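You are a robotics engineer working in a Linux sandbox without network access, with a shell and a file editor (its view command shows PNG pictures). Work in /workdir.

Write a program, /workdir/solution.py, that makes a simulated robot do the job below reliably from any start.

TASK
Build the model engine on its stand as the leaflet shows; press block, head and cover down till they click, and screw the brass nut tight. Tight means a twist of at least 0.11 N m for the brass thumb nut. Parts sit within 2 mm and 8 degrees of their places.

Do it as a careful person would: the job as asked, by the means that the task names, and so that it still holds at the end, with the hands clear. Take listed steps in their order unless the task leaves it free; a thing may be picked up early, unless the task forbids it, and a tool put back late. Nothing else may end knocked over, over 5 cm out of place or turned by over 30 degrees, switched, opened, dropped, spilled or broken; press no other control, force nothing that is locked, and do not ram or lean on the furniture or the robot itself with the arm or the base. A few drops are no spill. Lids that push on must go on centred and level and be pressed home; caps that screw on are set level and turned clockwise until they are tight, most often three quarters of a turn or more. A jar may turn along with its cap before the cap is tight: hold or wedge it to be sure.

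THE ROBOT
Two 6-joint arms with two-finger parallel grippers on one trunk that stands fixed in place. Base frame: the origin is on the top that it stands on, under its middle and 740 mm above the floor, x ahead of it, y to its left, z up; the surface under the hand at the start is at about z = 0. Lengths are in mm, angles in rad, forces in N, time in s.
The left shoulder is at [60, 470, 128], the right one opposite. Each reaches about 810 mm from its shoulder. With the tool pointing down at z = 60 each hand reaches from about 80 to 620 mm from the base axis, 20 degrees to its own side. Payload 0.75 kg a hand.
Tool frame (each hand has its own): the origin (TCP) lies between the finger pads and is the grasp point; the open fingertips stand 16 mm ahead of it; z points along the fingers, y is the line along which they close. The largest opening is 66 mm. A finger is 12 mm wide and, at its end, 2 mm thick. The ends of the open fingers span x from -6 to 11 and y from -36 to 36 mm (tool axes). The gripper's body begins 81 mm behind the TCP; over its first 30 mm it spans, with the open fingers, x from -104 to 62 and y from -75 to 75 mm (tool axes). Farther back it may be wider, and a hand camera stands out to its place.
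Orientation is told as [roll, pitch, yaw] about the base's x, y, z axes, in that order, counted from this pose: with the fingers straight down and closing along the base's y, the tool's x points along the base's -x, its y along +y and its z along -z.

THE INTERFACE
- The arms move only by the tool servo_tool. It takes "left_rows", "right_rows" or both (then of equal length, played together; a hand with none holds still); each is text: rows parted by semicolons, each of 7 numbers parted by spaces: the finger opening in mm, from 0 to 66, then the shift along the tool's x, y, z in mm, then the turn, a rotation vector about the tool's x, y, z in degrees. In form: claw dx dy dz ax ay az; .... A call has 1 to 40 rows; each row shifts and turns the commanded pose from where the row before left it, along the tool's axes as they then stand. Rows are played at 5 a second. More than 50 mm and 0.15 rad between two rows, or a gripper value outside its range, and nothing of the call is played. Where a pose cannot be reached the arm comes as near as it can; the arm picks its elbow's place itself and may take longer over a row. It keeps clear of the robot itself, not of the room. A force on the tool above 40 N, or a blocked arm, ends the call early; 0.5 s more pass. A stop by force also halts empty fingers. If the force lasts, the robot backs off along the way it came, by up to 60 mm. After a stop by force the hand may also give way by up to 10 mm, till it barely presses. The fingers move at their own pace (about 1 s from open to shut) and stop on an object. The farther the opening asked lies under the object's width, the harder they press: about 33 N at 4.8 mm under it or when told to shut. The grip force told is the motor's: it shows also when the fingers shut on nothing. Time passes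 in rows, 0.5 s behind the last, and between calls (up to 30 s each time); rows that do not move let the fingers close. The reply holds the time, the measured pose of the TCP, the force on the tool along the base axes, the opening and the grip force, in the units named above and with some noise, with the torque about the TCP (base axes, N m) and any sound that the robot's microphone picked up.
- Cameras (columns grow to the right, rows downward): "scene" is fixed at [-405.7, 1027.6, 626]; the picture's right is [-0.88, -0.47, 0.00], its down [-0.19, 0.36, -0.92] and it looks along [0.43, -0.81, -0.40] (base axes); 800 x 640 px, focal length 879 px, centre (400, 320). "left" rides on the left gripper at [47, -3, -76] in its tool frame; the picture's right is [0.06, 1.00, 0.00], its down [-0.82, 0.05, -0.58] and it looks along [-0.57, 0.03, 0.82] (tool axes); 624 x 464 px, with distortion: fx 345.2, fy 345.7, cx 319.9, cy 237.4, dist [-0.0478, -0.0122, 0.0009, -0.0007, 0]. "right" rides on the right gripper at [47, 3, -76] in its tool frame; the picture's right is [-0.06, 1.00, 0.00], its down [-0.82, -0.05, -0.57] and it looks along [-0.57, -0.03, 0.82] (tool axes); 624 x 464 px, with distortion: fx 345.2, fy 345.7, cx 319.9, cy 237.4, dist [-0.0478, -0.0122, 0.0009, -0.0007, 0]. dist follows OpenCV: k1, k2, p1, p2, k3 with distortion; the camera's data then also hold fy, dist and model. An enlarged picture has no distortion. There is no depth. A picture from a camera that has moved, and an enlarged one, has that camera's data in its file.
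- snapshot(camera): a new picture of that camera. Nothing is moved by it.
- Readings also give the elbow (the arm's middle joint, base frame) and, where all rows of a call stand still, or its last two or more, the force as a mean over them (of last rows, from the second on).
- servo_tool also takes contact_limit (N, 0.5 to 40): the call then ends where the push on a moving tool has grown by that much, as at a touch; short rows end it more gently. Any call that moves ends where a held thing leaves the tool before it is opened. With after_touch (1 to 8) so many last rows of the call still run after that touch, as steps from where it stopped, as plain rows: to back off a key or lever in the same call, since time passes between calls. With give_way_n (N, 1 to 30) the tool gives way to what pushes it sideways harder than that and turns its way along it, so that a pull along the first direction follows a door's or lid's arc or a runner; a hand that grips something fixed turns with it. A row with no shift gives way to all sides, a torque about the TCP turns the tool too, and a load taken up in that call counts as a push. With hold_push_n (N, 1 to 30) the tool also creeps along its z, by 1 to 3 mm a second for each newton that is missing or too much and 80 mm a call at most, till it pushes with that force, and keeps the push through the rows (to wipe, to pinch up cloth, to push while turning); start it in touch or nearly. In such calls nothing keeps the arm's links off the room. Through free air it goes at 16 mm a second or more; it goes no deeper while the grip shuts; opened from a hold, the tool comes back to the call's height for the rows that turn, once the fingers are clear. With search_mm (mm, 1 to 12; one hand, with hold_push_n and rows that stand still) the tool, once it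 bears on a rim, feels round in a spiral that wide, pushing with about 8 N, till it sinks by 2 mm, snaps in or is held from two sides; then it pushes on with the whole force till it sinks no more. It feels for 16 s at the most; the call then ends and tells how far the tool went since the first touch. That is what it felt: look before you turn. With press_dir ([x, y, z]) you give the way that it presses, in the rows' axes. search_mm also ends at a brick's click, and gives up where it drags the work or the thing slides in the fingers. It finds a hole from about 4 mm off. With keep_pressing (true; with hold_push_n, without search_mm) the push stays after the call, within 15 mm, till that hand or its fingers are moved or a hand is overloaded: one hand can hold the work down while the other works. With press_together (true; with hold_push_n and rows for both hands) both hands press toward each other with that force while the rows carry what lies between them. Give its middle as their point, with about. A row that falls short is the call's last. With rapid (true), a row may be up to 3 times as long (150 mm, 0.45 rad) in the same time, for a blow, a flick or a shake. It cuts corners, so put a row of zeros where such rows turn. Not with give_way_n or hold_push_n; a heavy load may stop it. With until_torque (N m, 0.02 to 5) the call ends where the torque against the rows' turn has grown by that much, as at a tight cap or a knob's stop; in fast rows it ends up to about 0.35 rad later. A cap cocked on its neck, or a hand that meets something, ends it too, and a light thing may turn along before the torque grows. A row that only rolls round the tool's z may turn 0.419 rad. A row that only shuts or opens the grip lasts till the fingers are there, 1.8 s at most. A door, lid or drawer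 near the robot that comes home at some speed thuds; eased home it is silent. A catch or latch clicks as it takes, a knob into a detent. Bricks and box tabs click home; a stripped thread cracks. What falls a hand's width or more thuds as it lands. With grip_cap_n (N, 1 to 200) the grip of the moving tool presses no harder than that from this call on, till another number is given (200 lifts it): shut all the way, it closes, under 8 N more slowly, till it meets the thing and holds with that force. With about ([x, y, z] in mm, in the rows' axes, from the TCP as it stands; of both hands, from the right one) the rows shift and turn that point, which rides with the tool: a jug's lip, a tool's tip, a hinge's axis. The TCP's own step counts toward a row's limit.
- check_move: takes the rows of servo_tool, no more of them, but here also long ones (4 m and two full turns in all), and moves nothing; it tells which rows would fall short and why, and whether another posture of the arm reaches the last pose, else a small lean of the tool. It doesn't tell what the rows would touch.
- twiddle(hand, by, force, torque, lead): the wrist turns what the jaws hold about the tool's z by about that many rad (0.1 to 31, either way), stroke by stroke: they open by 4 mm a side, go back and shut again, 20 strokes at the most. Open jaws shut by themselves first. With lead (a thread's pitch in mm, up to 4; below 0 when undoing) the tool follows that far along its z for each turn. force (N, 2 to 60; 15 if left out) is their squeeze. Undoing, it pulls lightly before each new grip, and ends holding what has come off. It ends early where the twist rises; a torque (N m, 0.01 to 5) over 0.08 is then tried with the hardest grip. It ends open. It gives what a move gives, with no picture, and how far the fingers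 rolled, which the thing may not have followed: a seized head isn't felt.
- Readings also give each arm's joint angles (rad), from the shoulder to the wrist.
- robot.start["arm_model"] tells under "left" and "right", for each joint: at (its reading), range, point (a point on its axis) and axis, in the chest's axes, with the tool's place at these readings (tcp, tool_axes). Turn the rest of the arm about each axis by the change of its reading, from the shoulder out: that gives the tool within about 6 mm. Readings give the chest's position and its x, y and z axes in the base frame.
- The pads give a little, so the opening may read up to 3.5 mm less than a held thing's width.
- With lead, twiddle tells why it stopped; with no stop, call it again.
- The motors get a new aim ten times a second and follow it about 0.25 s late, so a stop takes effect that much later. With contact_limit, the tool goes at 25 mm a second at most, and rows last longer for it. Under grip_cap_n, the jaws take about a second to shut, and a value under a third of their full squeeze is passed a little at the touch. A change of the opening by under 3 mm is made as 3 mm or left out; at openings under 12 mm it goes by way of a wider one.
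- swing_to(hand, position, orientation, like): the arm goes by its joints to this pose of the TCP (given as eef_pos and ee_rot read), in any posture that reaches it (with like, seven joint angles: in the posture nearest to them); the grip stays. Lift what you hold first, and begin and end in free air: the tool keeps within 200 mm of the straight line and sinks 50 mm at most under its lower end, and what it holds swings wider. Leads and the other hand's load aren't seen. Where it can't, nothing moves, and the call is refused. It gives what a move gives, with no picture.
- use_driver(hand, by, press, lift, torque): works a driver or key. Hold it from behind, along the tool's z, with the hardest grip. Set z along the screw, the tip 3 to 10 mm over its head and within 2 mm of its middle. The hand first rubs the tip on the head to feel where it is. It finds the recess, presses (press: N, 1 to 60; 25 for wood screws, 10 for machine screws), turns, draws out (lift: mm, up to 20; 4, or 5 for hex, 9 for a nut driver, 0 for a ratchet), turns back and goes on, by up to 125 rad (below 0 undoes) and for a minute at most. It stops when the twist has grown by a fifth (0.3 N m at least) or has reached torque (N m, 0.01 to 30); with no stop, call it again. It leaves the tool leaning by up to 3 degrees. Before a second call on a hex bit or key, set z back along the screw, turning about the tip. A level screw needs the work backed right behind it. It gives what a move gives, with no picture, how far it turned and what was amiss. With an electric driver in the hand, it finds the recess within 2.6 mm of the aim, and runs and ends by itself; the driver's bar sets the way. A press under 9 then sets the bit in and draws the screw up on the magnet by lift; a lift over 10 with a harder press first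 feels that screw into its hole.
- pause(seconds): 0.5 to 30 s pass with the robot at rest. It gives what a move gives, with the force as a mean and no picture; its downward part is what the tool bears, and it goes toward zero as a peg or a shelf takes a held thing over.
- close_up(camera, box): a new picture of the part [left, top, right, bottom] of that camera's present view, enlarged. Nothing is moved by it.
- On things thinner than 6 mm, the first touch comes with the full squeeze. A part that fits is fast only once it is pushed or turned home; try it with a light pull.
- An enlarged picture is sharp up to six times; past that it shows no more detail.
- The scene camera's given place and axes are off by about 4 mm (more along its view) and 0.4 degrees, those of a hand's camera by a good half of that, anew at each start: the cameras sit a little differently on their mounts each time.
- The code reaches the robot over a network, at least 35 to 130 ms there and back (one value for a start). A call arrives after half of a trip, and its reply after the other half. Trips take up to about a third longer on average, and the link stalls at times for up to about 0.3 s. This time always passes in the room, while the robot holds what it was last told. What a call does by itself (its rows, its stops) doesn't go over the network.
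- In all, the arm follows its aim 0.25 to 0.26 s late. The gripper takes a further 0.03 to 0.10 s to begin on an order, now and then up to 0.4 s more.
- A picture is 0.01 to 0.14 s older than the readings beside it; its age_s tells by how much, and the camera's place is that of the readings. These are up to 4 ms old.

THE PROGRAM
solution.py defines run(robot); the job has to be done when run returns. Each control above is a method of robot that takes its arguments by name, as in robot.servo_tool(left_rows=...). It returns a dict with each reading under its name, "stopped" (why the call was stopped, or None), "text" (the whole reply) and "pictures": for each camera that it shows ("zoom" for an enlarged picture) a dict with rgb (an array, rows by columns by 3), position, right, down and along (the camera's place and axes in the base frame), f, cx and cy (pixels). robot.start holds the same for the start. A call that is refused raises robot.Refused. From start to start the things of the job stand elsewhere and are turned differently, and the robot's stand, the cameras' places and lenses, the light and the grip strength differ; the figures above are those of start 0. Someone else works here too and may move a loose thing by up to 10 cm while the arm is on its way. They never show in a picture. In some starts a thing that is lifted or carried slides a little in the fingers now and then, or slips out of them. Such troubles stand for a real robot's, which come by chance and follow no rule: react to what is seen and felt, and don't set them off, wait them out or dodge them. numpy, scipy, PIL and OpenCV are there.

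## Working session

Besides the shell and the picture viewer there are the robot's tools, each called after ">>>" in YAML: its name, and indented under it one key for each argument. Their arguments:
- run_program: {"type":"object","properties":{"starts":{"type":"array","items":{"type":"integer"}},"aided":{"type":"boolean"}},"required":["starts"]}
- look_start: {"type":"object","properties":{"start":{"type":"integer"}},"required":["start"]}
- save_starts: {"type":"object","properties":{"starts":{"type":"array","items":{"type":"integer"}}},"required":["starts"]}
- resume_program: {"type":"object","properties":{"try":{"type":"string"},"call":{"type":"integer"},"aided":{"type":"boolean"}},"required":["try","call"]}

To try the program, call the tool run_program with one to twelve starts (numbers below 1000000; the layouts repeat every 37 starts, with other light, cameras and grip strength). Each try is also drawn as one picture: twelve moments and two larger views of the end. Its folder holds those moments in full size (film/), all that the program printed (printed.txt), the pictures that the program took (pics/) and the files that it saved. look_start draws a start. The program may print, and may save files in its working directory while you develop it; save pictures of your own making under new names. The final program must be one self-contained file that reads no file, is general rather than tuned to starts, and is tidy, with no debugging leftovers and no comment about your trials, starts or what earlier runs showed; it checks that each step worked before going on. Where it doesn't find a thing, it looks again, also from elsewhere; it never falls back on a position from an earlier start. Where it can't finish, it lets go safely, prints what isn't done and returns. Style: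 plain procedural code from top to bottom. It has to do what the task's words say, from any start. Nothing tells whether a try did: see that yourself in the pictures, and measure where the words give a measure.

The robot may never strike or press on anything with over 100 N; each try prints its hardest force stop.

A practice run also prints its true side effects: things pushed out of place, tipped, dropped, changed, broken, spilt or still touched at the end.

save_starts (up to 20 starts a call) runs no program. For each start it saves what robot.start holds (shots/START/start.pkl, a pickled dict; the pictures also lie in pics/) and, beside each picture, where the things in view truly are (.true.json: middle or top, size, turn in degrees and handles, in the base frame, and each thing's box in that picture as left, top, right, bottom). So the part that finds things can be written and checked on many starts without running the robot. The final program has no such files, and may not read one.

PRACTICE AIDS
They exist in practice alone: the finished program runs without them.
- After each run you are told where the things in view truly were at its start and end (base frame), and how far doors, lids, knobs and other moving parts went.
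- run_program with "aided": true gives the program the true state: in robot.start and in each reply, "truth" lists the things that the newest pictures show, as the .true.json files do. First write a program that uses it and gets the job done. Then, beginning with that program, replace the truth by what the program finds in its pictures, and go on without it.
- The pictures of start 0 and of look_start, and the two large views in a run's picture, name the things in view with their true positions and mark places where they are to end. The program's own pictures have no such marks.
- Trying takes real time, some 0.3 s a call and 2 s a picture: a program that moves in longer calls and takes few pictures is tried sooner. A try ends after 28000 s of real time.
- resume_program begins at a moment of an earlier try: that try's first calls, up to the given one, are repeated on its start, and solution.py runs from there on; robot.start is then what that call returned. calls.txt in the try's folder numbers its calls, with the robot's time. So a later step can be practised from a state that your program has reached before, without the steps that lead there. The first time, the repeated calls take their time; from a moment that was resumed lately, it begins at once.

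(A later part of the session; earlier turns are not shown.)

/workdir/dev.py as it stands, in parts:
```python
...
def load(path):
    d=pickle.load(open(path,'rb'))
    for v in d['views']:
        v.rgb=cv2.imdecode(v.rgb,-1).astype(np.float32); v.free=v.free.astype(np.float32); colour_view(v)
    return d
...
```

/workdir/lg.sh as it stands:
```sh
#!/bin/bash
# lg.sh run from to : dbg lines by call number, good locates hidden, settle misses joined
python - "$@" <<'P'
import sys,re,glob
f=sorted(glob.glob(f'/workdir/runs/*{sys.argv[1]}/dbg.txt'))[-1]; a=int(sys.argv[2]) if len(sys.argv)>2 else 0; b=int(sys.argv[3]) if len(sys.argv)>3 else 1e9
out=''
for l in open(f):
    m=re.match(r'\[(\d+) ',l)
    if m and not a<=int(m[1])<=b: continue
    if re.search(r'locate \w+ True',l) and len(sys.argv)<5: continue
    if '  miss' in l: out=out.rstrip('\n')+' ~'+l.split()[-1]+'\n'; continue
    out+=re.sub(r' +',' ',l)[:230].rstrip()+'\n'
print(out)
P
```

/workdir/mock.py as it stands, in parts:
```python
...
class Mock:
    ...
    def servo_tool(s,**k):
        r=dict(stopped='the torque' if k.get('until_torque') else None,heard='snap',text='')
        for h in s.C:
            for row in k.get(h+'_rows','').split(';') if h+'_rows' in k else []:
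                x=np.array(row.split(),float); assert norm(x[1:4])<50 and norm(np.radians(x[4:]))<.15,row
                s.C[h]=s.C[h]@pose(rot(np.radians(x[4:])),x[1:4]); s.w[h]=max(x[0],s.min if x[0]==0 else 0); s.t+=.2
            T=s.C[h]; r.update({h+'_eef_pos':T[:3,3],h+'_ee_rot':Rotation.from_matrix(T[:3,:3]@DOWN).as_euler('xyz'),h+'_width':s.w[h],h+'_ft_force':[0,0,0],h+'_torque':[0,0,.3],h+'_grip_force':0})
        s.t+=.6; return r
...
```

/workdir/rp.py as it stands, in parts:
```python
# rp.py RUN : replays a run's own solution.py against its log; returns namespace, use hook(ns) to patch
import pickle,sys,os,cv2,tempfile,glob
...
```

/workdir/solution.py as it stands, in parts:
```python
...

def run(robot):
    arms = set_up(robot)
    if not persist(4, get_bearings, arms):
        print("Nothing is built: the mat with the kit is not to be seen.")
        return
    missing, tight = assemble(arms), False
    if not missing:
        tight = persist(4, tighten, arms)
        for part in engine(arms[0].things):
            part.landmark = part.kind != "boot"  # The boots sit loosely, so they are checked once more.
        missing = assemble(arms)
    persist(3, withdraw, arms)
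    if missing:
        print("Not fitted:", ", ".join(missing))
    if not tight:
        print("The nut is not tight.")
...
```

View /workdir/v/a.png

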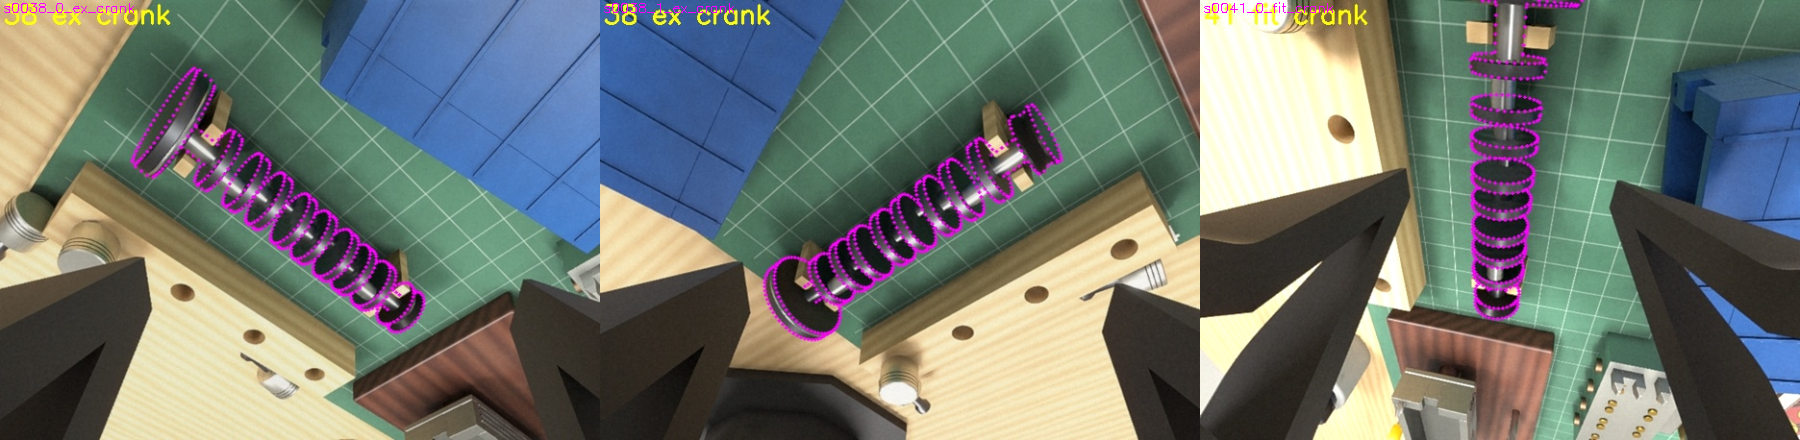

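```bash
cd /workdir; python - <<'E'
import pickle
f=open('runs/046_start4/log.pkl','rb'); L=[pickle.load(f) for _ in range(52)]
for n in (48,50): print(L[n][1]); print(L[n][2]['text'][:900])
for n in (47,48,49,50): print([(t['name'][:8],t['centre'],t.get('tilt')) for t in L[n][2]['truth'] if 'board' in t['name'] or 'stand' in t['name'] or 'block' in t['name']])
calls=[(L[n][0],L[n][1]) for n in (48,49,50)]
open('solution.py','w').write('CALLS='+repr(calls)+'''
def run(robot):
    def tell(tag,r):
        print(tag,r['t'],r['left_eef_pos'],r['left_width'],r['left_ft_force'],r.get('heard') or '',r['stopped'] or '',[(*t['centre'],t.get('tilt')) for t in r.get('truth',[]) if 'piston' in t['name'] or 'crank' in t['name']])
    tell('start',robot.start)
    for name,k in CALLS: tell(name,getattr(robot,name)(**k))
''')
E
```

```text
{'left_rows': '0.0000 -0.0000 0.0000 0.0000 0.0000 -0.0000 0.0000; 0.0000 -0.0000 0.0000 0.0000 0.0000 -0.0000 0.0000', 'grip_cap_n': 200}
t: 101.9
left_eef_pos: [185.5, 237.4, 41.2]
left_ee_rot: [-0.138, -0.005, -1.614]
left_ft_force: [0.5, 0.8, 2.1]
left_mean force: [1.33, -0.47, 2.25]
left_torque: [-0.16, 0.05, 0.08]
left_width: 26.7
left_grip_force: 32.5
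left_joint angles: [0.99, -0.04, 0.0, 2.302, 0.14, 0.962, -0.712]
left_elbow: [86.0, 430.0, 429.8]
right_eef_pos: [391.9, -471.0, 252.1]
right_ee_rot: [-0.014, -0.153, 1.73]
right_ft_force: [0.7, -0.8, 0.3]
right_mean force: [0.62, -0.05, 0.23]
right_torque: [-0.03, 0.0, 0.02]
right_width: 66.1
right_grip_force: 0.1
right_joint angles: [-0.094, -0.079, 0.0, 1.59, 0.152, 1.653, -1.812]
right_elbow: [96.1, -473.0, 432.0]
left joints allow a turn about the tool's z of: [2.269, -3.665]
chest position: [-0.1, 0.1, 128.1]
chest axes: [[1.0, 0.0, 0.0], [0.0, 1.0, 0.0], [0.0, 0.0, 1.0]]
{'left_rows': '0.0000 -1.1944 0.8398 -3.0242 -0.4721 -0.4817 -0.0550; 0.0000 -1.4012 0.5681 -6.6957 -0.5609 -0.5605 -0.0935; 0.0000 -0.0569 -0.9220 -7.5752 -0.0372 0.0019 -0.0691; 0.0000 -0.0558 -0.9240 -7.5750 -0.0358 0.0011 -0.0700; 0.0000 -0.0541 -0.9272 -7.5746 -0.0341 0.0004 -0.0708; 0.0000 -0.0526 -0.9306 -7.5742 -0.0323 -0.0004 -0.0715; 0.0000 -0.0514 -0.9344 -7.5738 -0.0305 -0.0012 -0.0721; 0.0000 -0.0020 -0.4795 -3.7855 -0.0156 -0.0002 -0.0366'}
t: 104.6
left_eef_pos: [183.2, 240.4, 53.8]
left_ee_rot: [-0.141, -0.002, -1.616]
left_ft_force: [-2.2, 2.5, 0.3]
left_torque: [-0.22, -0.11, 0.05]
left_width: 0.0
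left_grip_force: 25.6
left_joint angles: [0.99, -0.077, 0.0, 2.293, 0.136, 1.012, -0.703]
left_elbow: [80.0, 440.0, 432.0]
right_eef_pos: [391.9, -471.0, 252.1]
right_ee_rot: [-0.014, -0.153, 1.73]
right_ft_force: [1.1, -0.6, -0.1]
right_torque: [0.01, -0.01, 0.01]
right_width: 66.1
right_grip_force: 0.0
right_joint angles: [-0.094, -0.079, 0.0, 1.59, 0.152, 1.653, -1.812]
right_elbow: [96.1, -473.0, 432.0]
left joints allow a turn about the tool's z of: [2.269, -3.665]
chest position: [-0.1, 0.1, 128.1]
chest axes: [[1.0, 0.0, 0.0], [0.0, 1.0, 0.0], [0.0, 0.0, 1.0]]
heard: crash
stopped in row 4 (left hand): the held thing left the tool; the commanded pose is now the measured one
[('cylinder', [299.0, 217.0, 37.0], 90), ('engine p', [220.0, 5.0, 20.0], 0)]
[('cylinder', [299.0, 217.0, 37.0], 90), ('engine p', [220.0, 5.0, 20.0], 0)]
[('cylinder', [299.0, 217.0, 37.0], 90), ('engine p', [220.0, 5.0, 20.0], 0)]
[('cylinder', [299.0, 217.0, 37.0], 90), ('engine p', [220.0, 5.0, 20.0], 0)]
```

>>> resume_program:
  try: "046_start4"
  call: 47
  aided: true

```text
start 4: the program ran to its end; ended at 105 s after 3 calls; force stops 0; side effects: motor crank broken; picture: runs/047_start4/film.png
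truly, at the start (base frame, mm): crankshaft middle [185.0, 223.0, 34.0], turned -90.0 degrees; piston middle [112.0, 290.0, 36.0], turned -90.0 degrees; piston middle [70.0, 319.0, 22.0], turned 81.0 degrees; piston middle [81.0, 160.0, 22.0], turned -10.0 degrees; camshaft middle [158.0, -209.0, 25.0], turned -90.0 degrees; camshaft middle [208.0, -209.0, 25.0], turned -90.0 degrees; spark plug boot middle [109.0, -321.0, 13.0], turned 14.0 degrees; air cleaner middle [330.0, -302.0, 17.0], turned -119.0 degrees; cylinder block middle [299.0, 217.0, 37.0], turned 104.0 degrees; cylinder head middle [311.0, 45.0, 39.0], turned -90.0 degrees; cam cover middle [300.0, -137.0, 24.0], turned -67.0 degrees; brass thumb nut middle [266.0, -326.0, 8.0], turned -83.0 degrees; engine leaflet middle [492.0, -12.0, 133.0], turned -91.0 degrees; engine project board middle [220.0, 5.0, 20.0], turned -90.0 degrees; engine stand middle [163.0, 5.0, 76.0], turned -90.0 degrees
truly, at the end (base frame, mm): crankshaft middle [-9150.0, 9050.0, -60740.0], turned -90.0 degrees; piston middle [110.0, 291.0, 37.0], turned -90.0 degrees; piston middle [186.0, 410.0, 23.0], turned -125.0 degrees; piston middle [70.0, 317.0, 22.0], turned 81.0 degrees; piston middle [83.0, 160.0, 22.0], turned -10.0 degrees; camshaft middle [158.0, -209.0, 25.0], turned -90.0 degrees; camshaft middle [208.0, -209.0, 25.0], turned -90.0 degrees; spark plug boot middle [109.0, -321.0, 13.0], turned 14.0 degrees; air cleaner middle [330.0, -302.0, 17.0], turned -119.0 degrees; cylinder block middle [299.0, 217.0, 37.0], turned 104.0 degrees; cylinder head middle [311.0, 45.0, 39.0], turned -90.0 degrees; cam cover middle [300.0, -137.0, 24.0], turned -67.0 degrees; brass thumb nut middle [266.0, -326.0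, 8.0], turned -83.0 degrees; engine project board middle [220.0, 5.0, 20.0], turned -90.0 degrees; engine stand middle [163.0, 5.0, 76.0], turned -90.0 degrees; engine leaflet middle [492.0, -12.0, 133.0], turned -91.0 degrees
start 100.4 [185.9, 237.1, 41.5] 38.9 [0.8, -0.7, 4.1]   [(185.0, 223.0, 34.0, 0), (112.0, 290.0, 36.0, 0), (70.0, 319.0, 22.0, 90), (81.0, 160.0, 22.0, 90)]
servo_tool 101.9 [185.6, 237.3, 41.3] 26.7 [0.8, 0.8, 2.8]   [(185.0, 223.0, 34.0, 0), (112.0, 290.0, 36.0, 0), (70.0, 317.0, 22.0, 90), (83.0, 160.0, 22.0, 90)]
servo_tool 102.9 [185.6, 237.3, 41.3] 26.7 [0.6, 0.5, 3.1]   [(185.0, 223.0, 34.0, 0), (112.0, 290.0, 36.0, 0), (70.0, 317.0, 22.0, 90), (83.0, 160.0, 22.0, 90)]
servo_tool 104.6 [183.3, 240.4, 53.8] 0.0 [-1.5, 3.1, -0.2] crash stopped in row 4 (left hand): the held thing left the tool; the commanded pose is now the measured one [(-9150.0, 9050.0, -60740.0, 0), (110.0, 291.0, 37.0, 4), (70.0, 317.0, 22.0, 90), (83.0, 160.0, 22.0, 90)]
```

```bash
cd /workdir; head -1 solution.py > x_crank.txt; cat x_crank.txt - > solution.py <<'E'
import numpy as np
def run(robot):
    last=[None]
    def tell(tag,r):
        T=[(*map(int,t['centre']),t.get('tilt')) for t in r.get('truth',[]) if 'piston' in t['name'] or 'crank' in t['name']]
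        print(tag,r['left_eef_pos'],r['left_width'],r['left_ft_force'],r.get('heard') or '',T if T!=last[0] else ''); last[0]=T
    for name,k in CALLS[:2]: tell('c',getattr(robot,name)(**k))
    rows=np.array([r.split() for r in CALLS[2][1]['left_rows'].split(';')],float)
    for row in rows[:4]:
        for _ in range(4): tell('l',robot.servo_tool(left_rows=' '.join(map(str,row/4))))
E
```

```text
(no output)
```

>>> resume_program:
  try: "046_start4"
  call: 47
  aided: true

```text
start 4: the program ran to its end; ended at 115 s after 18 calls; force stops 0; side effects: motor crank is still touched; picture: runs/048_start4/film.png
truly, at the start (base frame, mm): crankshaft middle [185.0, 223.0, 34.0], turned -90.0 degrees; piston middle [112.0, 290.0, 36.0], turned -90.0 degrees; piston middle [70.0, 319.0, 22.0], turned 81.0 degrees; piston middle [81.0, 160.0, 22.0], turned -10.0 degrees; camshaft middle [158.0, -209.0, 25.0], turned -90.0 degrees; camshaft middle [208.0, -209.0, 25.0], turned -90.0 degrees; spark plug boot middle [109.0, -321.0, 13.0], turned 14.0 degrees; air cleaner middle [330.0, -302.0, 17.0], turned -119.0 degrees; cylinder block middle [299.0, 217.0, 37.0], turned 104.0 degrees; cylinder head middle [311.0, 45.0, 39.0], turned -90.0 degrees; cam cover middle [300.0, -137.0, 24.0], turned -67.0 degrees; brass thumb nut middle [266.0, -326.0, 8.0], turned -83.0 degrees; engine leaflet middle [492.0, -12.0, 133.0], turned -91.0 degrees; engine project board middle [220.0, 5.0, 20.0], turned -90.0 degrees; engine stand middle [163.0, 5.0, 76.0], turned -90.0 degrees
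truly, at the end (base frame, mm): crankshaft middle [183.0, 226.0, 52.0], turned -90.0 degrees; piston middle [112.0, 290.0, 36.0], turned -90.0 degrees; piston middle [186.0, 410.0, 23.0], turned -125.0 degrees; piston middle [70.0, 317.0, 22.0], turned 81.0 degrees; piston middle [83.0, 160.0, 22.0], turned -10.0 degrees; camshaft middle [158.0, -208.0, 25.0], turned -90.0 degrees; camshaft middle [208.0, -208.0, 25.0], turned -90.0 degrees; spark plug boot middle [109.0, -321.0, 13.0], turned 14.0 degrees; air cleaner middle [330.0, -302.0, 17.0], turned -119.0 degrees; cylinder block middle [299.0, 217.0, 37.0], turned 104.0 degrees; cylinder head middle [311.0, 45.0, 39.0], turned -90.0 degrees; cam cover middle [300.0, -137.0, 24.0], turned -67.0 degrees; brass thumb nut middle [266.0, -326.0, 8.0], turned -83.0 degrees; engine project board middle [220.0, 5.0, 20.0], turned -90.0 degrees; engine stand middle [163.0, 5.0, 76.0], turned -90.0 degrees; engine leaflet middle [492.0, -12.0, 133.0], turned -91.0 degrees
c [185.6, 237.3, 41.3] 26.7 [0.8, 0.8, 2.8]  [(185, 223, 34, 0), (112, 290, 36, 0), (70, 317, 22, 90), (83, 160, 22, 90)]
c [185.6, 237.3, 41.3] 26.7 [0.6, 0.5, 3.1]  
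l [185.6, 237.3, 41.3] 26.7 [0.5, 0.2, 0.6]  
l [185.6, 237.4, 41.3] 26.7 [3.4, -3.0, 4.7]  
l [185.6, 237.4, 41.3] 26.7 [3.4, -2.9, 0.4]  
l [185.6, 237.4, 41.3] 26.7 [2.6, -4.1, -2.3]  [(184, 223, 34, 0), (112, 290, 36, 0), (70, 317, 22, 90), (83, 160, 22, 90)]
l [185.6, 237.6, 41.4] 26.7 [4.9, -5.5, -5.1]  
l [185.7, 238.6, 41.6] 26.7 [2.1, -2.6, -6.1]  [(184, 224, 34, 0), (112, 290, 36, 0), (70, 317, 22, 90), (83, 160, 22, 90)]
l [185.7, 238.6, 42.9] 26.7 [3.3, -4.3, -5.1]  [(185, 225, 35, 0), (112, 290, 36, 0), (70, 317, 22, 90), (83, 160, 22, 90)]
l [185.8, 239.1, 43.8] 26.7 [3.1, -1.4, -7.0]  [(184, 225, 36, 0), (112, 290, 36, 0), (70, 317, 22, 90), (83, 160, 22, 90)]
l [185.7, 240.2, 45.3] 26.7 [1.8, -1.2, -8.0]  [(184, 226, 38, 0), (112, 290, 36, 0), (70, 317, 22, 90), (83, 160, 22, 90)]
l [185.1, 240.9, 47.2] 26.7 [0.9, -0.9, -7.5]  [(184, 226, 39, 1), (112, 290, 36, 0), (70, 317, 22, 90), (83, 160, 22, 90)]
l [184.6, 240.3, 48.6] 26.7 [0.2, -0.4, -8.3]  [(183, 226, 41, 1), (112, 290, 36, 0), (70, 317, 22, 90), (83, 160, 22, 90)]
l [184.5, 240.6, 50.8] 26.7 [0.1, -0.4, -8.0]  [(183, 226, 43, 1), (112, 290, 36, 0), (70, 317, 22, 90), (83, 160, 22, 90)]
l [184.4, 240.5, 52.3] 26.7 [0.1, 0.4, -8.0]  [(183, 226, 45, 1), (112, 290, 36, 0), (70, 317, 22, 90), (83, 160, 22, 90)]
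l [184.5, 239.7, 54.3] 26.7 [1.4, -1.7, -6.8]  [(183, 225, 47, 1), (112, 290, 36, 0), (70, 317, 22, 90), (83, 160, 22, 90)]
l [184.4, 239.7, 56.9] 26.7 [0.4, -1.0, -7.7]  [(183, 225, 49, 0), (112, 290, 36, 0), (70, 317, 22, 90), (83, 160, 22, 90)]
l [184.3, 240.0, 58.9] 26.7 [-0.1, -0.6, -8.9]  [(183, 226, 52, 0), (112, 290, 36, 0), (70, 317, 22, 90), (83, 160, 22, 90)]
```

```bash
cd /workdir; cat > x_crank2.txt <<'E'
import numpy as np
def run(robot):
    last=[None]; out=open('out.txt','w')
    def tell(tag,r):
        T=[(*map(int,t['centre']),t.get('tilt')) for t in r.get('truth',[]) if 'piston' in t['name'] or 'crank' in t['name']]
        print(tag,r['left_eef_pos'],r['left_width'],r['left_ft_force'],r.get('heard') or '',T[0],T[1:] if T[1:]!=last[0] else '',file=out,flush=True); last[0]=T[1:]
        return r['left_width']<10
    def go(rows,**k): return robot.servo_tool(left_rows=';'.join(' '.join(map(str,r)) for r in rows),**k)
    tell('c',go([[0]*7]*8,grip_cap_n=CAP))
    rows=np.array([r.split() for r in CALLS[2][1]['left_rows'].split(';')],float)[:3]
    rows[2]*=0.6
    for n in range(25):
        if tell('up',go(rows)): break
        if tell('dn',go(-rows[::-1])): break
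    print('cycles',n)
E
(cat x_crank.txt x_crank2.txt; echo CAP=200) > solution.py
```

```text
(no output)
```

>>> resume_program:
  try: "046_start4"
  call: 47
  aided: true

```text
start 4: the program ran to its end; ended at 110 s after 6 calls; force stops 0; side effects: motor crank broken; picture: runs/049_start4/film.png
truly, at the start (base frame, mm): crankshaft middle [185.0, 223.0, 34.0], turned -90.0 degrees; piston middle [112.0, 290.0, 36.0], turned -90.0 degrees; piston middle [70.0, 319.0, 22.0], turned 81.0 degrees; piston middle [81.0, 160.0, 22.0], turned -10.0 degrees; camshaft middle [158.0, -209.0, 25.0], turned -90.0 degrees; camshaft middle [208.0, -209.0, 25.0], turned -90.0 degrees; spark plug boot middle [109.0, -321.0, 13.0], turned 14.0 degrees; air cleaner middle [330.0, -302.0, 17.0], turned -119.0 degrees; cylinder block middle [299.0, 217.0, 37.0], turned 104.0 degrees; cylinder head middle [311.0, 45.0, 39.0], turned -90.0 degrees; cam cover middle [300.0, -137.0, 24.0], turned -67.0 degrees; brass thumb nut middle [266.0, -326.0, 8.0], turned -83.0 degrees; engine leaflet middle [492.0, -12.0, 133.0], turned -91.0 degrees; engine project board middle [220.0, 5.0, 20.0], turned -90.0 degrees; engine stand middle [163.0, 5.0, 76.0], turned -90.0 degrees
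truly, at the end (base frame, mm): crankshaft middle [-9150.0, 9050.0, -60740.0], turned -90.0 degrees; piston middle [112.0, 290.0, 36.0], turned -145.0 degrees; piston middle [186.0, 410.0, 23.0], turned -125.0 degrees; piston middle [70.0, 317.0, 22.0], turned 81.0 degrees; piston middle [83.0, 160.0, 22.0], turned -10.0 degrees; camshaft middle [158.0, -208.0, 25.0], turned -90.0 degrees; camshaft middle [208.0, -208.0, 25.0], turned -90.0 degrees; spark plug boot middle [109.0, -321.0, 13.0], turned 14.0 degrees; air cleaner middle [330.0, -302.0, 17.0], turned -119.0 degrees; cylinder block middle [299.0, 217.0, 37.0], turned 104.0 degrees; cylinder head middle [311.0, 45.0, 39.0], turned -90.0 degrees; cam cover middle [300.0, -137.0, 24.0], turned -67.0 degrees; brass thumb nut middle [266.0, -326.0, 8.0], turned -83.0 degrees; engine project board middle [220.0, 5.0, 20.0], turned -90.0 degrees; engine stand middle [163.0, 5.0, 76.0], turned -90.0 degrees; engine leaflet middle [492.0, -12.0, 133.0], turned -91.0 degrees
cycles 2
```

```bash
cd /workdir; head -30 runs/049_start4/out.txt
```

```text
c [185.6, 237.3, 41.3] 26.7 [0.7, 0.8, 3.3]  (185, 223, 34, 0) [(112, 290, 36, 0), (70, 317, 22, 90), (83, 160, 22, 90)]
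up [184.9, 240.6, 47.7] 26.7 [0.3, 1.2, -6.5]  (184, 226, 40, 0) 
dn [185.5, 237.3, 41.5] 26.7 [1.9, -2.0, 4.7]  (185, 223, 34, 0) 
up [184.8, 240.2, 48.0] 26.7 [1.7, -0.9, -6.7]  (183, 226, 40, 0) 
dn [185.6, 238.1, 42.0] 26.7 [1.9, -0.9, 3.7]  (184, 224, 35, 0) 
up [184.6, 240.3, 46.5] 0.0 [-1.3, 2.4, 0.0] crash (-9150, 9050, -60740, 0) 
```

```bash
cd /workdir; sed -i 's/    rows\[2\]\*=0.6/    rows[2]*=0.6; rows[:2,1:3]+=DX/' x_crank2.txt; (cat x_crank.txt x_crank2.txt; echo "CAP=200; DX=(-1.4,0)") > solution.py
```

```text
(no output)
```

>>> resume_program:
  try: "046_start4"
  call: 47
  aided: true

```text
start 4: the program ran to its end; ended at 135 s after 28 calls; force stops 0; side effects: motor crank broken; picture: runs/050_start4/film.png
truly, at the start (base frame, mm): crankshaft middle [185.0, 223.0, 34.0], turned -90.0 degrees; piston middle [112.0, 290.0, 36.0], turned -90.0 degrees; piston middle [70.0, 319.0, 22.0], turned 81.0 degrees; piston middle [81.0, 160.0, 22.0], turned -10.0 degrees; camshaft middle [158.0, -209.0, 25.0], turned -90.0 degrees; camshaft middle [208.0, -209.0, 25.0], turned -90.0 degrees; spark plug boot middle [109.0, -321.0, 13.0], turned 14.0 degrees; air cleaner middle [330.0, -302.0, 17.0], turned -119.0 degrees; cylinder block middle [299.0, 217.0, 37.0], turned 104.0 degrees; cylinder head middle [311.0, 45.0, 39.0], turned -90.0 degrees; cam cover middle [300.0, -137.0, 24.0], turned -67.0 degrees; brass thumb nut middle [266.0, -326.0, 8.0], turned -83.0 degrees; engine leaflet middle [492.0, -12.0, 133.0], turned -91.0 degrees; engine project board middle [220.0, 5.0, 20.0], turned -90.0 degrees; engine stand middle [163.0, 5.0, 76.0], turned -90.0 degrees
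truly, at the end (base frame, mm): crankshaft middle [-9150.0, 9050.0, -60740.0], turned -90.0 degrees; piston middle [112.0, 290.0, 36.0], turned -106.0 degrees; piston middle [186.0, 410.0, 23.0], turned -125.0 degrees; piston middle [70.0, 317.0, 22.0], turned 81.0 degrees; piston middle [83.0, 160.0, 22.0], turned -10.0 degrees; camshaft middle [158.0, -208.0, 25.0], turned -90.0 degrees; camshaft middle [208.0, -208.0, 25.0], turned -90.0 degrees; spark plug boot middle [109.0, -321.0, 13.0], turned 14.0 degrees; air cleaner middle [330.0, -302.0, 17.0], turned -119.0 degrees; cylinder block middle [299.0, 217.0, 37.0], turned 104.0 degrees; cylinder head middle [311.0, 45.0, 39.0], turned -90.0 degrees; cam cover middle [300.0, -137.0, 24.0], turned -67.0 degrees; brass thumb nut middle [266.0, -326.0, 8.0], turned -83.0 degrees; engine project board middle [220.0, 5.0, 20.0], turned -90.0 degrees; engine stand middle [163.0, 5.0, 76.0], turned -90.0 degrees; engine leaflet middle [492.0, -12.0, 133.0], turned -91.0 degrees
cycles 13
```

```bash
cd /workdir; head -8 runs/050_start4/out.txt; tail -4 runs/050_start4/out.txt; grep -c "112" runs/050_start4/out.txt; (cat x_crank.txt x_crank2.txt; echo "CAP=12; DX=(0,0)") > solution.py
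```

```text
c [185.6, 237.3, 41.3] 26.7 [0.7, 0.8, 3.3]  (185, 223, 34, 0) [(112, 290, 36, 0), (70, 317, 22, 90), (83, 160, 22, 90)]
up [184.7, 238.2, 47.8] 26.7 [0.4, 1.5, -6.5]  (184, 224, 40, 0) 
dn [185.5, 237.3, 41.7] 26.7 [1.9, -2.3, 4.7]  (185, 223, 34, 0) 
up [185.2, 237.7, 47.2] 26.7 [1.4, -0.1, -7.1]  (184, 223, 40, 0) 
dn [185.6, 237.4, 42.5] 26.7 [1.7, -1.6, 4.0]  (184, 223, 35, 0) 
up [185.2, 238.3, 46.7] 26.7 [1.8, -0.4, -7.1]  (184, 224, 39, 0) 
dn [185.5, 236.8, 41.3] 26.7 [1.4, -0.9, 5.4]  (184, 223, 34, 0) 
up [185.2, 238.3, 47.1] 26.7 [1.0, 0.2, -7.4]  (184, 224, 40, 0) 
dn [185.6, 236.4, 41.4] 26.7 [0.5, -0.4, 3.4]  (184, 222, 34, 0) 
up [186.0, 236.5, 45.6] 26.7 [1.3, -1.5, -7.6]  (185, 222, 38, 1) 
dn [185.5, 234.8, 41.4] 26.7 [0.9, -3.5, 7.6]  (185, 220, 34, 0) 
up [184.7, 236.9, 46.1] 0.0 [-1.8, 3.3, -0.2] crash (-9150, 9050, -60740, 1) 
1
```

>>> resume_program:
  try: "046_start4"
  call: 47
  aided: true

```text
start 4: the program ran to its end; ended at 162 s after 51 calls; force stops 0; side effects: motor crank is still touched; picture: runs/051_start4/film.png
truly, at the start (base frame, mm): crankshaft middle [185.0, 223.0, 34.0], turned -90.0 degrees; piston middle [112.0, 290.0, 36.0], turned -90.0 degrees; piston middle [70.0, 319.0, 22.0], turned 81.0 degrees; piston middle [81.0, 160.0, 22.0], turned -10.0 degrees; camshaft middle [158.0, -209.0, 25.0], turned -90.0 degrees; camshaft middle [208.0, -209.0, 25.0], turned -90.0 degrees; spark plug boot middle [109.0, -321.0, 13.0], turned 14.0 degrees; air cleaner middle [330.0, -302.0, 17.0], turned -119.0 degrees; cylinder block middle [299.0, 217.0, 37.0], turned 104.0 degrees; cylinder head middle [311.0, 45.0, 39.0], turned -90.0 degrees; cam cover middle [300.0, -137.0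, 24.0], turned -67.0 degrees; brass thumb nut middle [266.0, -326.0, 8.0], turned -83.0 degrees; engine leaflet middle [492.0, -12.0, 133.0], turned -91.0 degrees; engine project board middle [220.0, 5.0, 20.0], turned -90.0 degrees; engine stand middle [163.0, 5.0, 76.0], turned -90.0 degrees
truly, at the end (base frame, mm): crankshaft middle [185.0, 221.0, 34.0], turned -90.0 degrees; piston middle [112.0, 290.0, 36.0], turned -90.0 degrees; piston middle [186.0, 410.0, 23.0], turned -125.0 degrees; piston middle [70.0, 319.0, 22.0], turned 81.0 degrees; piston middle [83.0, 160.0, 22.0], turned -10.0 degrees; camshaft middle [158.0, -208.0, 25.0], turned -90.0 degrees; camshaft middle [208.0, -208.0, 25.0], turned -90.0 degrees; spark plug boot middle [109.0, -321.0, 13.0], turned 14.0 degrees; air cleaner middle [330.0, -302.0, 17.0], turned -119.0 degrees; cylinder block middle [299.0, 217.0, 37.0], turned 104.0 degrees; cylinder head middle [311.0, 45.0, 39.0], turned -90.0 degrees; cam cover middle [300.0, -137.0, 24.0], turned -67.0 degrees; brass thumb nut middle [266.0, -326.0, 8.0], turned -83.0 degrees; engine project board middle [220.0, 5.0, 20.0], turned -90.0 degrees; engine stand middle [163.0, 5.0, 76.0], turned -90.0 degrees; engine leaflet middle [492.0, -12.0, 133.0], turned -91.0 degrees
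cycles 24
```

```bash
cd /workdir; head -8 runs/051_start4/out.txt; tail -4 runs/051_start4/out.txt; grep -c "112" runs/051_start4/out.txt
```

```text
c [185.6, 237.5, 41.2] 27.3 [0.9, 0.5, 2.9]  (185, 223, 34, 0) [(112, 290, 36, 0), (70, 319, 22, 90), (83, 160, 22, 90)]
up [185.0, 240.8, 47.4] 27.3 [0.2, 1.0, -6.5]  (184, 226, 40, 0) 
dn [185.5, 238.0, 41.3] 27.3 [1.3, -0.6, 4.3]  (185, 224, 34, 0) 
up [185.0, 240.6, 47.6] 27.3 [1.3, -0.1, -7.1]  (184, 226, 40, 0) 
dn [185.6, 238.1, 42.0] 27.3 [1.6, -1.2, 4.0]  (185, 224, 35, 0) 
up [185.0, 240.2, 47.0] 27.3 [1.5, -0.6, -6.7]  (184, 226, 40, 0) 
dn [185.5, 237.6, 41.2] 27.3 [2.0, -1.1, 5.4]  (184, 223, 34, 0) 
up [185.3, 240.4, 47.2] 27.3 [1.0, 0.0, -7.3]  (184, 226, 40, 0) 
up [185.6, 238.2, 46.2] 27.3 [-0.8, -0.8, -7.2]  (184, 224, 39, 0) 
dn [186.3, 235.2, 40.9] 27.3 [-2.4, 4.3, 8.4]  (185, 221, 34, 1) 
up [185.4, 237.8, 46.3] 27.3 [0.5, -0.1, -7.9]  (184, 223, 39, 0) 
dn [185.9, 235.7, 40.7] 27.3 [0.0, 0.5, 4.1]  (185, 221, 34, 0) 
1
```

```bash
cd /workdir; (cat x_crank.txt x_crank2.txt; echo "CAP=12; DX=(1.0,0)") > solution.py
```

```text
(no output)
```

>>> resume_program:
  try: "046_start4"
  call: 47
  aided: true

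```text
start 4: the program ran to its end; ended at 162 s after 51 calls; force stops 0; side effects: motor crank is still touched; picture: runs/052_start4/film.png
truly, at the start (base frame, mm): crankshaft middle [185.0, 223.0, 34.0], turned -90.0 degrees; piston middle [112.0, 290.0, 36.0], turned -90.0 degrees; piston middle [70.0, 319.0, 22.0], turned 81.0 degrees; piston middle [81.0, 160.0, 22.0], turned -10.0 degrees; camshaft middle [158.0, -209.0, 25.0], turned -90.0 degrees; camshaft middle [208.0, -209.0, 25.0], turned -90.0 degrees; spark plug boot middle [109.0, -321.0, 13.0], turned 14.0 degrees; air cleaner middle [330.0, -302.0, 17.0], turned -119.0 degrees; cylinder block middle [299.0, 217.0, 37.0], turned 104.0 degrees; cylinder head middle [311.0, 45.0, 39.0], turned -90.0 degrees; cam cover middle [300.0, -137.0, 24.0], turned -67.0 degrees; brass thumb nut middle [266.0, -326.0, 8.0], turned -83.0 degrees; engine leaflet middle [492.0, -12.0, 133.0], turned -91.0 degrees; engine project board middle [220.0, 5.0, 20.0], turned -90.0 degrees; engine stand middle [163.0, 5.0, 76.0], turned -90.0 degrees
truly, at the end (base frame, mm): crankshaft middle [185.0, 222.0, 34.0], turned -90.0 degrees; piston middle [112.0, 290.0, 36.0], turned -90.0 degrees; piston middle [186.0, 410.0, 23.0], turned -125.0 degrees; piston middle [70.0, 319.0, 22.0], turned 81.0 degrees; piston middle [83.0, 160.0, 22.0], turned -10.0 degrees; camshaft middle [158.0, -208.0, 25.0], turned -90.0 degrees; camshaft middle [208.0, -208.0, 25.0], turned -90.0 degrees; spark plug boot middle [109.0, -321.0, 13.0], turned 14.0 degrees; air cleaner middle [330.0, -302.0, 17.0], turned -119.0 degrees; cylinder block middle [299.0, 217.0, 37.0], turned 104.0 degrees; cylinder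 head middle [311.0, 45.0, 39.0], turned -90.0 degrees; cam cover middle [300.0, -137.0, 24.0], turned -67.0 degrees; brass thumb nut middle [266.0, -326.0, 8.0], turned -83.0 degrees; engine project board middle [220.0, 5.0, 20.0], turned -90.0 degrees; engine stand middle [163.0, 5.0, 76.0], turned -90.0 degrees; engine leaflet middle [492.0, -12.0, 133.0], turned -91.0 degrees
cycles 24
```

```bash
cd /workdir; awk '{print $1,$(NF-2),$(NF-1),$NF}' runs/052_start4/out.txt | tr '\n' ' '; ./lg.sh 046_start2 960 1252 | grep -v "^ *$" | cut -c1-170 | tail -60
```

```text
c 160, 22, 90)] up 226, 41, 0) dn 224, 34, 0) up 227, 40, 0) dn 225, 34, 0) up 227, 39, 0) dn 224, 34, 0) up 227, 40, 0) dn 225, 34, 0) up 227, 41, 0) dn 223, 34, 0) up 227, 40, 0) dn 224, 34, 0) up 227, 40, 0) dn 223, 34, 0) up 226, 40, 0) dn 224, 34, 0) up 227, 41, 0) dn 224, 34, 0) up 226, 40, 0) dn 223, 35, 0) up 225, 40, 0) dn 222, 34, 0) up 225, 40, 0) dn 223, 34, 0) up 225, 39, 0) dn 223, 34, 0) up 225, 40, 0) dn 222, 34, 0) up 226, 40, 0) dn 223, 34, 0) up 226, 40, 0) dn 223, 34, 0) up 226, 40, 0) dn 223, 34, 0) up 226, 40, 0) dn 223, 34, 0) up 225, 40, 0) dn 223, 34, 0) up 224, 41, 1) dn 223, 34, 1) up 225, 40, 0) dn 222, 34, 0) up 225, 40, 0) dn 222, 34, 0) up 225, 39, 0) dn 222, 34, 1) up 225, 39, 0) dn 222, 34, 1) up 225, 40, 1) dn 222, 34, 1) [1009 1447] refit cleaner 2 0.81 201 [ 0.04 0.64 0.87 4.07 -1.75 -0.2 ]
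[1014 1450] refit cleaner 2 0.81 210 [ 0.01 0.02 0. 0.86 -0.86 -0.01] ~2.56 ~1.72 ~1.25 ~1.09 ~0.72 ~0.91 ~0.57
[1021 1458] down 24.0 [ 0.15 0.09 22.99 -2.62 -6.21 -2.59] 0.6
[1022 1459] down 15.333333333333334 [-0.32 -0.06 16.21 -1.44 -8.22 -2.4 ] 3.7
[1023 1461] down 6.666666666666668 [ -0.08 -0.31 9.52 -3.4 -10.24 -0.2 ] 4.3
[1024 1463] down -2.0 [ -0.03 -0.24 -1.25 -3.14 -12.22 -1.66] 7.0
[1034 1477] engine 0.64 888 [-0.72 -0.21 0.02]
[1034 1477] refit cleaner 2 0.77 256 [ -0.1 0.3 0.18 12.97 -4.31 -2649.5 ]
[1034 1477] inspect [ 0.14 0.05 -0.08] tilt 0.004
[1034 1477] === STEP nut
[1040 1485] examine nut [ 0.53 0.42 53.75 1. ] [145.61 41.05 7.14] [-0.14 -0.05 0.64]
[1040 1485] PLAN nut 3.4 right 26 [ 0.02 0.13 -0.99] True
[1043 1494] refit nut 1 0.67 42 [-0.15 -0.94 0.43 25.79 -5.4 0.23] ~0.73 ~1.18 ~0.82
[1048 1501] take [ 0.46 0.35 1.67 -0.81 -0.7 2.59]
[1050 1504] width 25.0 6.4
[1051 1506] put 0.4879148623202973
[1057 1512] refit nut 2 0.68 64 [-0.21 0.5 -0.85 18.33 23.52 -0.21]
[1062 1514] refit nut 2 0.72 68 [-0.19 0.23 -0.34 7.68 -0.11 -0.53] ~2.09 ~0.52 ~0.79 ~0.70 ~0.57
[1067 1520] down 1.0 [-1.37 0.26 3.15 -3.17 -5.06 5.31] 3.4
[1068 1522] down -2.0 [-1.56 1.06 1.75 -1.36 -3.73 -0.53] 5.4
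[1072 1522] refit nut 2 0.70 66 [ 0.29 -0.34 0.73 -29.45 -33.57 0.15]
[1072 1522] high [-0.71 0.48 2.17]
[1082 1536] engine 0.67 1028 [-0.73 -0.22 -0.24]
[1082 1536] refit nut 2 0.71 92 [ 0.87 -0.38 -8.45 -35.6 52.74 2766.87]
[1082 1536] inspect [0.04 0.31 4.72] tilt 0.006
[1082 1536] === STEP tighten
[1082 1536] SCREW left 2.7196696678369756 [ 0.04 0.01 -1. ] [-1.3 0.46 0.98 0.06 1.65 0.09] ~1.18
[1094 1562] turn 2.10 w 25.0 [ 0.5 -0.7 -1.7] tw 0.04 [(206, 6, 189, -90)] [148, 28, -115, 0]
[1100 1577] turn 2.10 w 25.0 [ 0.8 -0.6 -0.7] tw 0.03 [(206, 6, 189, 152)] [148, 28, -115, 0]
[1106 1591] turn 2.10 w 25.0 [-0.4 0.3 -1.6] tw 0.05 [(206, 6, 189, 31)] [148, 28, -115, 0]
[1112 1607] turn 2.10 w 25.0 [ 0.5 -0.7 -0.7] tw 0.03 [(206, 6, 188, -89)] [148, 28, -115, 0]
[1118 1625] turn 2.10 w 25.0 [-0.4 0.7 -2.3] tw 0.04 [(206, 7, 188, 151)] [148, 28, -115, 1]
[1124 1639] turn 2.10 w 25.0 [-0.1 0.4 -2.6] tw 0.02 [(206, 7, 188, 32)] [148, 28, -115, 1]
[1130 1653] turn 2.10 w 25.0 [-0.6 0.1 -2.5] tw 0.04 [(206, 7, 188, -89)] [148, 28, -115, 1]
[1139 1674] turn 2.10 w 25.0 [ 0.1 0.5 -1.9] tw 0.03 [(206, 7, 187, 151)] [148, 28, -115, 1]
[1145 1690] turn 2.10 w 25.0 [-0.2 0.2 -1. ] tw 0.04 [(206, 7, 187, 30)] [148, 28, -115, 1]
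[1151 1705] turn 2.10 w 25.0 [ 0.4 -0.2 -2.9] tw 0.05 [(206, 7, 187, -89)] [148, 28, -115, 1]
[1157 1722] turn 2.10 w 25.0 [-0.2 0.2 -2.4] tw 0.04 [(206, 7, 187, 151)] [148, 28, -115, 1]
[1163 1736] turn 2.10 w 25.0 [-0.4 -0.2 -2.6] tw 0.03 [(206, 7, 186, 31)] [148, 28, -115, 1]
[1169 1752] turn 2.10 w 25.0 [-0.3 0.7 -1.7] tw 0.04 [(207, 7, 186, -89)] [148, 28, -115, 1]
[1176 1770] turn 2.10 w 25.4 [-0. 0.2 -1.6] tw 0.04 [(207, 7, 186, 151)] [148, 28, -115, 1]
[1182 1787] turn 2.10 w 25.4 [-0.3 0.3 -1.9] tw 0.01 [(207, 7, 185, 31)] [148, 28, -115, 1]
[1188 1803] turn 2.10 w 25.4 [-0.7 1.2 -2.2] tw 0.03 [(207, 7, 185, -90)] [148, 28, -115, 1]
[1198 1825] turn 2.10 w 25.4 [ 0.9 -0.9 -1.5] tw 0.01 [(207, 7, 185, 150)] [148, 28, -115, 1]
[1204 1842] turn 2.10 w 26.1 [ 0.4 -0.2 -2.9] tw 0.03 [(207, 7, 185, 45)] [148, 28, -115, 1]
[1210 1857] turn 2.10 w 26.1 [ 0.7 -0.1 -2.4] tw 0.01 [(209, 8, 185, -8)] [151, 29, -119, -178]
[1216 1872] turn 2.10 w 26.1 [-0.8 1.9 -3.3] tw 0.01 [(209, 8, 185, -8)] [151, 29, -119, -178]
[1226 1885] turn 0.20 w 25.0 [-0.3 0.1 -1.5] tw 0.30 [(209, 7, 185, -8)] [151, 29, -119, -180]
[1239 1900] engine 0.50 896 [-0.74 1.12 24.35]
[1239 1900] refit nut 2 0.53 68 [ 0.18 0.06 0.34 0.15 -6.79 0.07]
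[1239 1900] inspect [0.18 0.06 0.34] tilt 0.007
[1239 1900] === STEP boot
[1245 1907] engine 0.62 1069 [-0.72 1.17 24.46]
[1245 1907] refit boot 2 0.51 50 [ 0.53 -0.13 -0.25 18.79 -6.4 0.06]
[1245 1907] inspect [ 0.51 -0.17 -0.26] tilt 0.020
[1245 1907] === STEP boot
[1251 1914] engine 0.64 1076 [-0.73 1.23 26.08]
[1251 1914] refit boot 2 0.18 21 [-0.01 -1.18 10.53 43.07 30.38 0.5 ]
[1251 1914] inspect [-0.02 -1.26 10.52] tilt 0.053
[1251 1914] SETBACK the boot is not home
```

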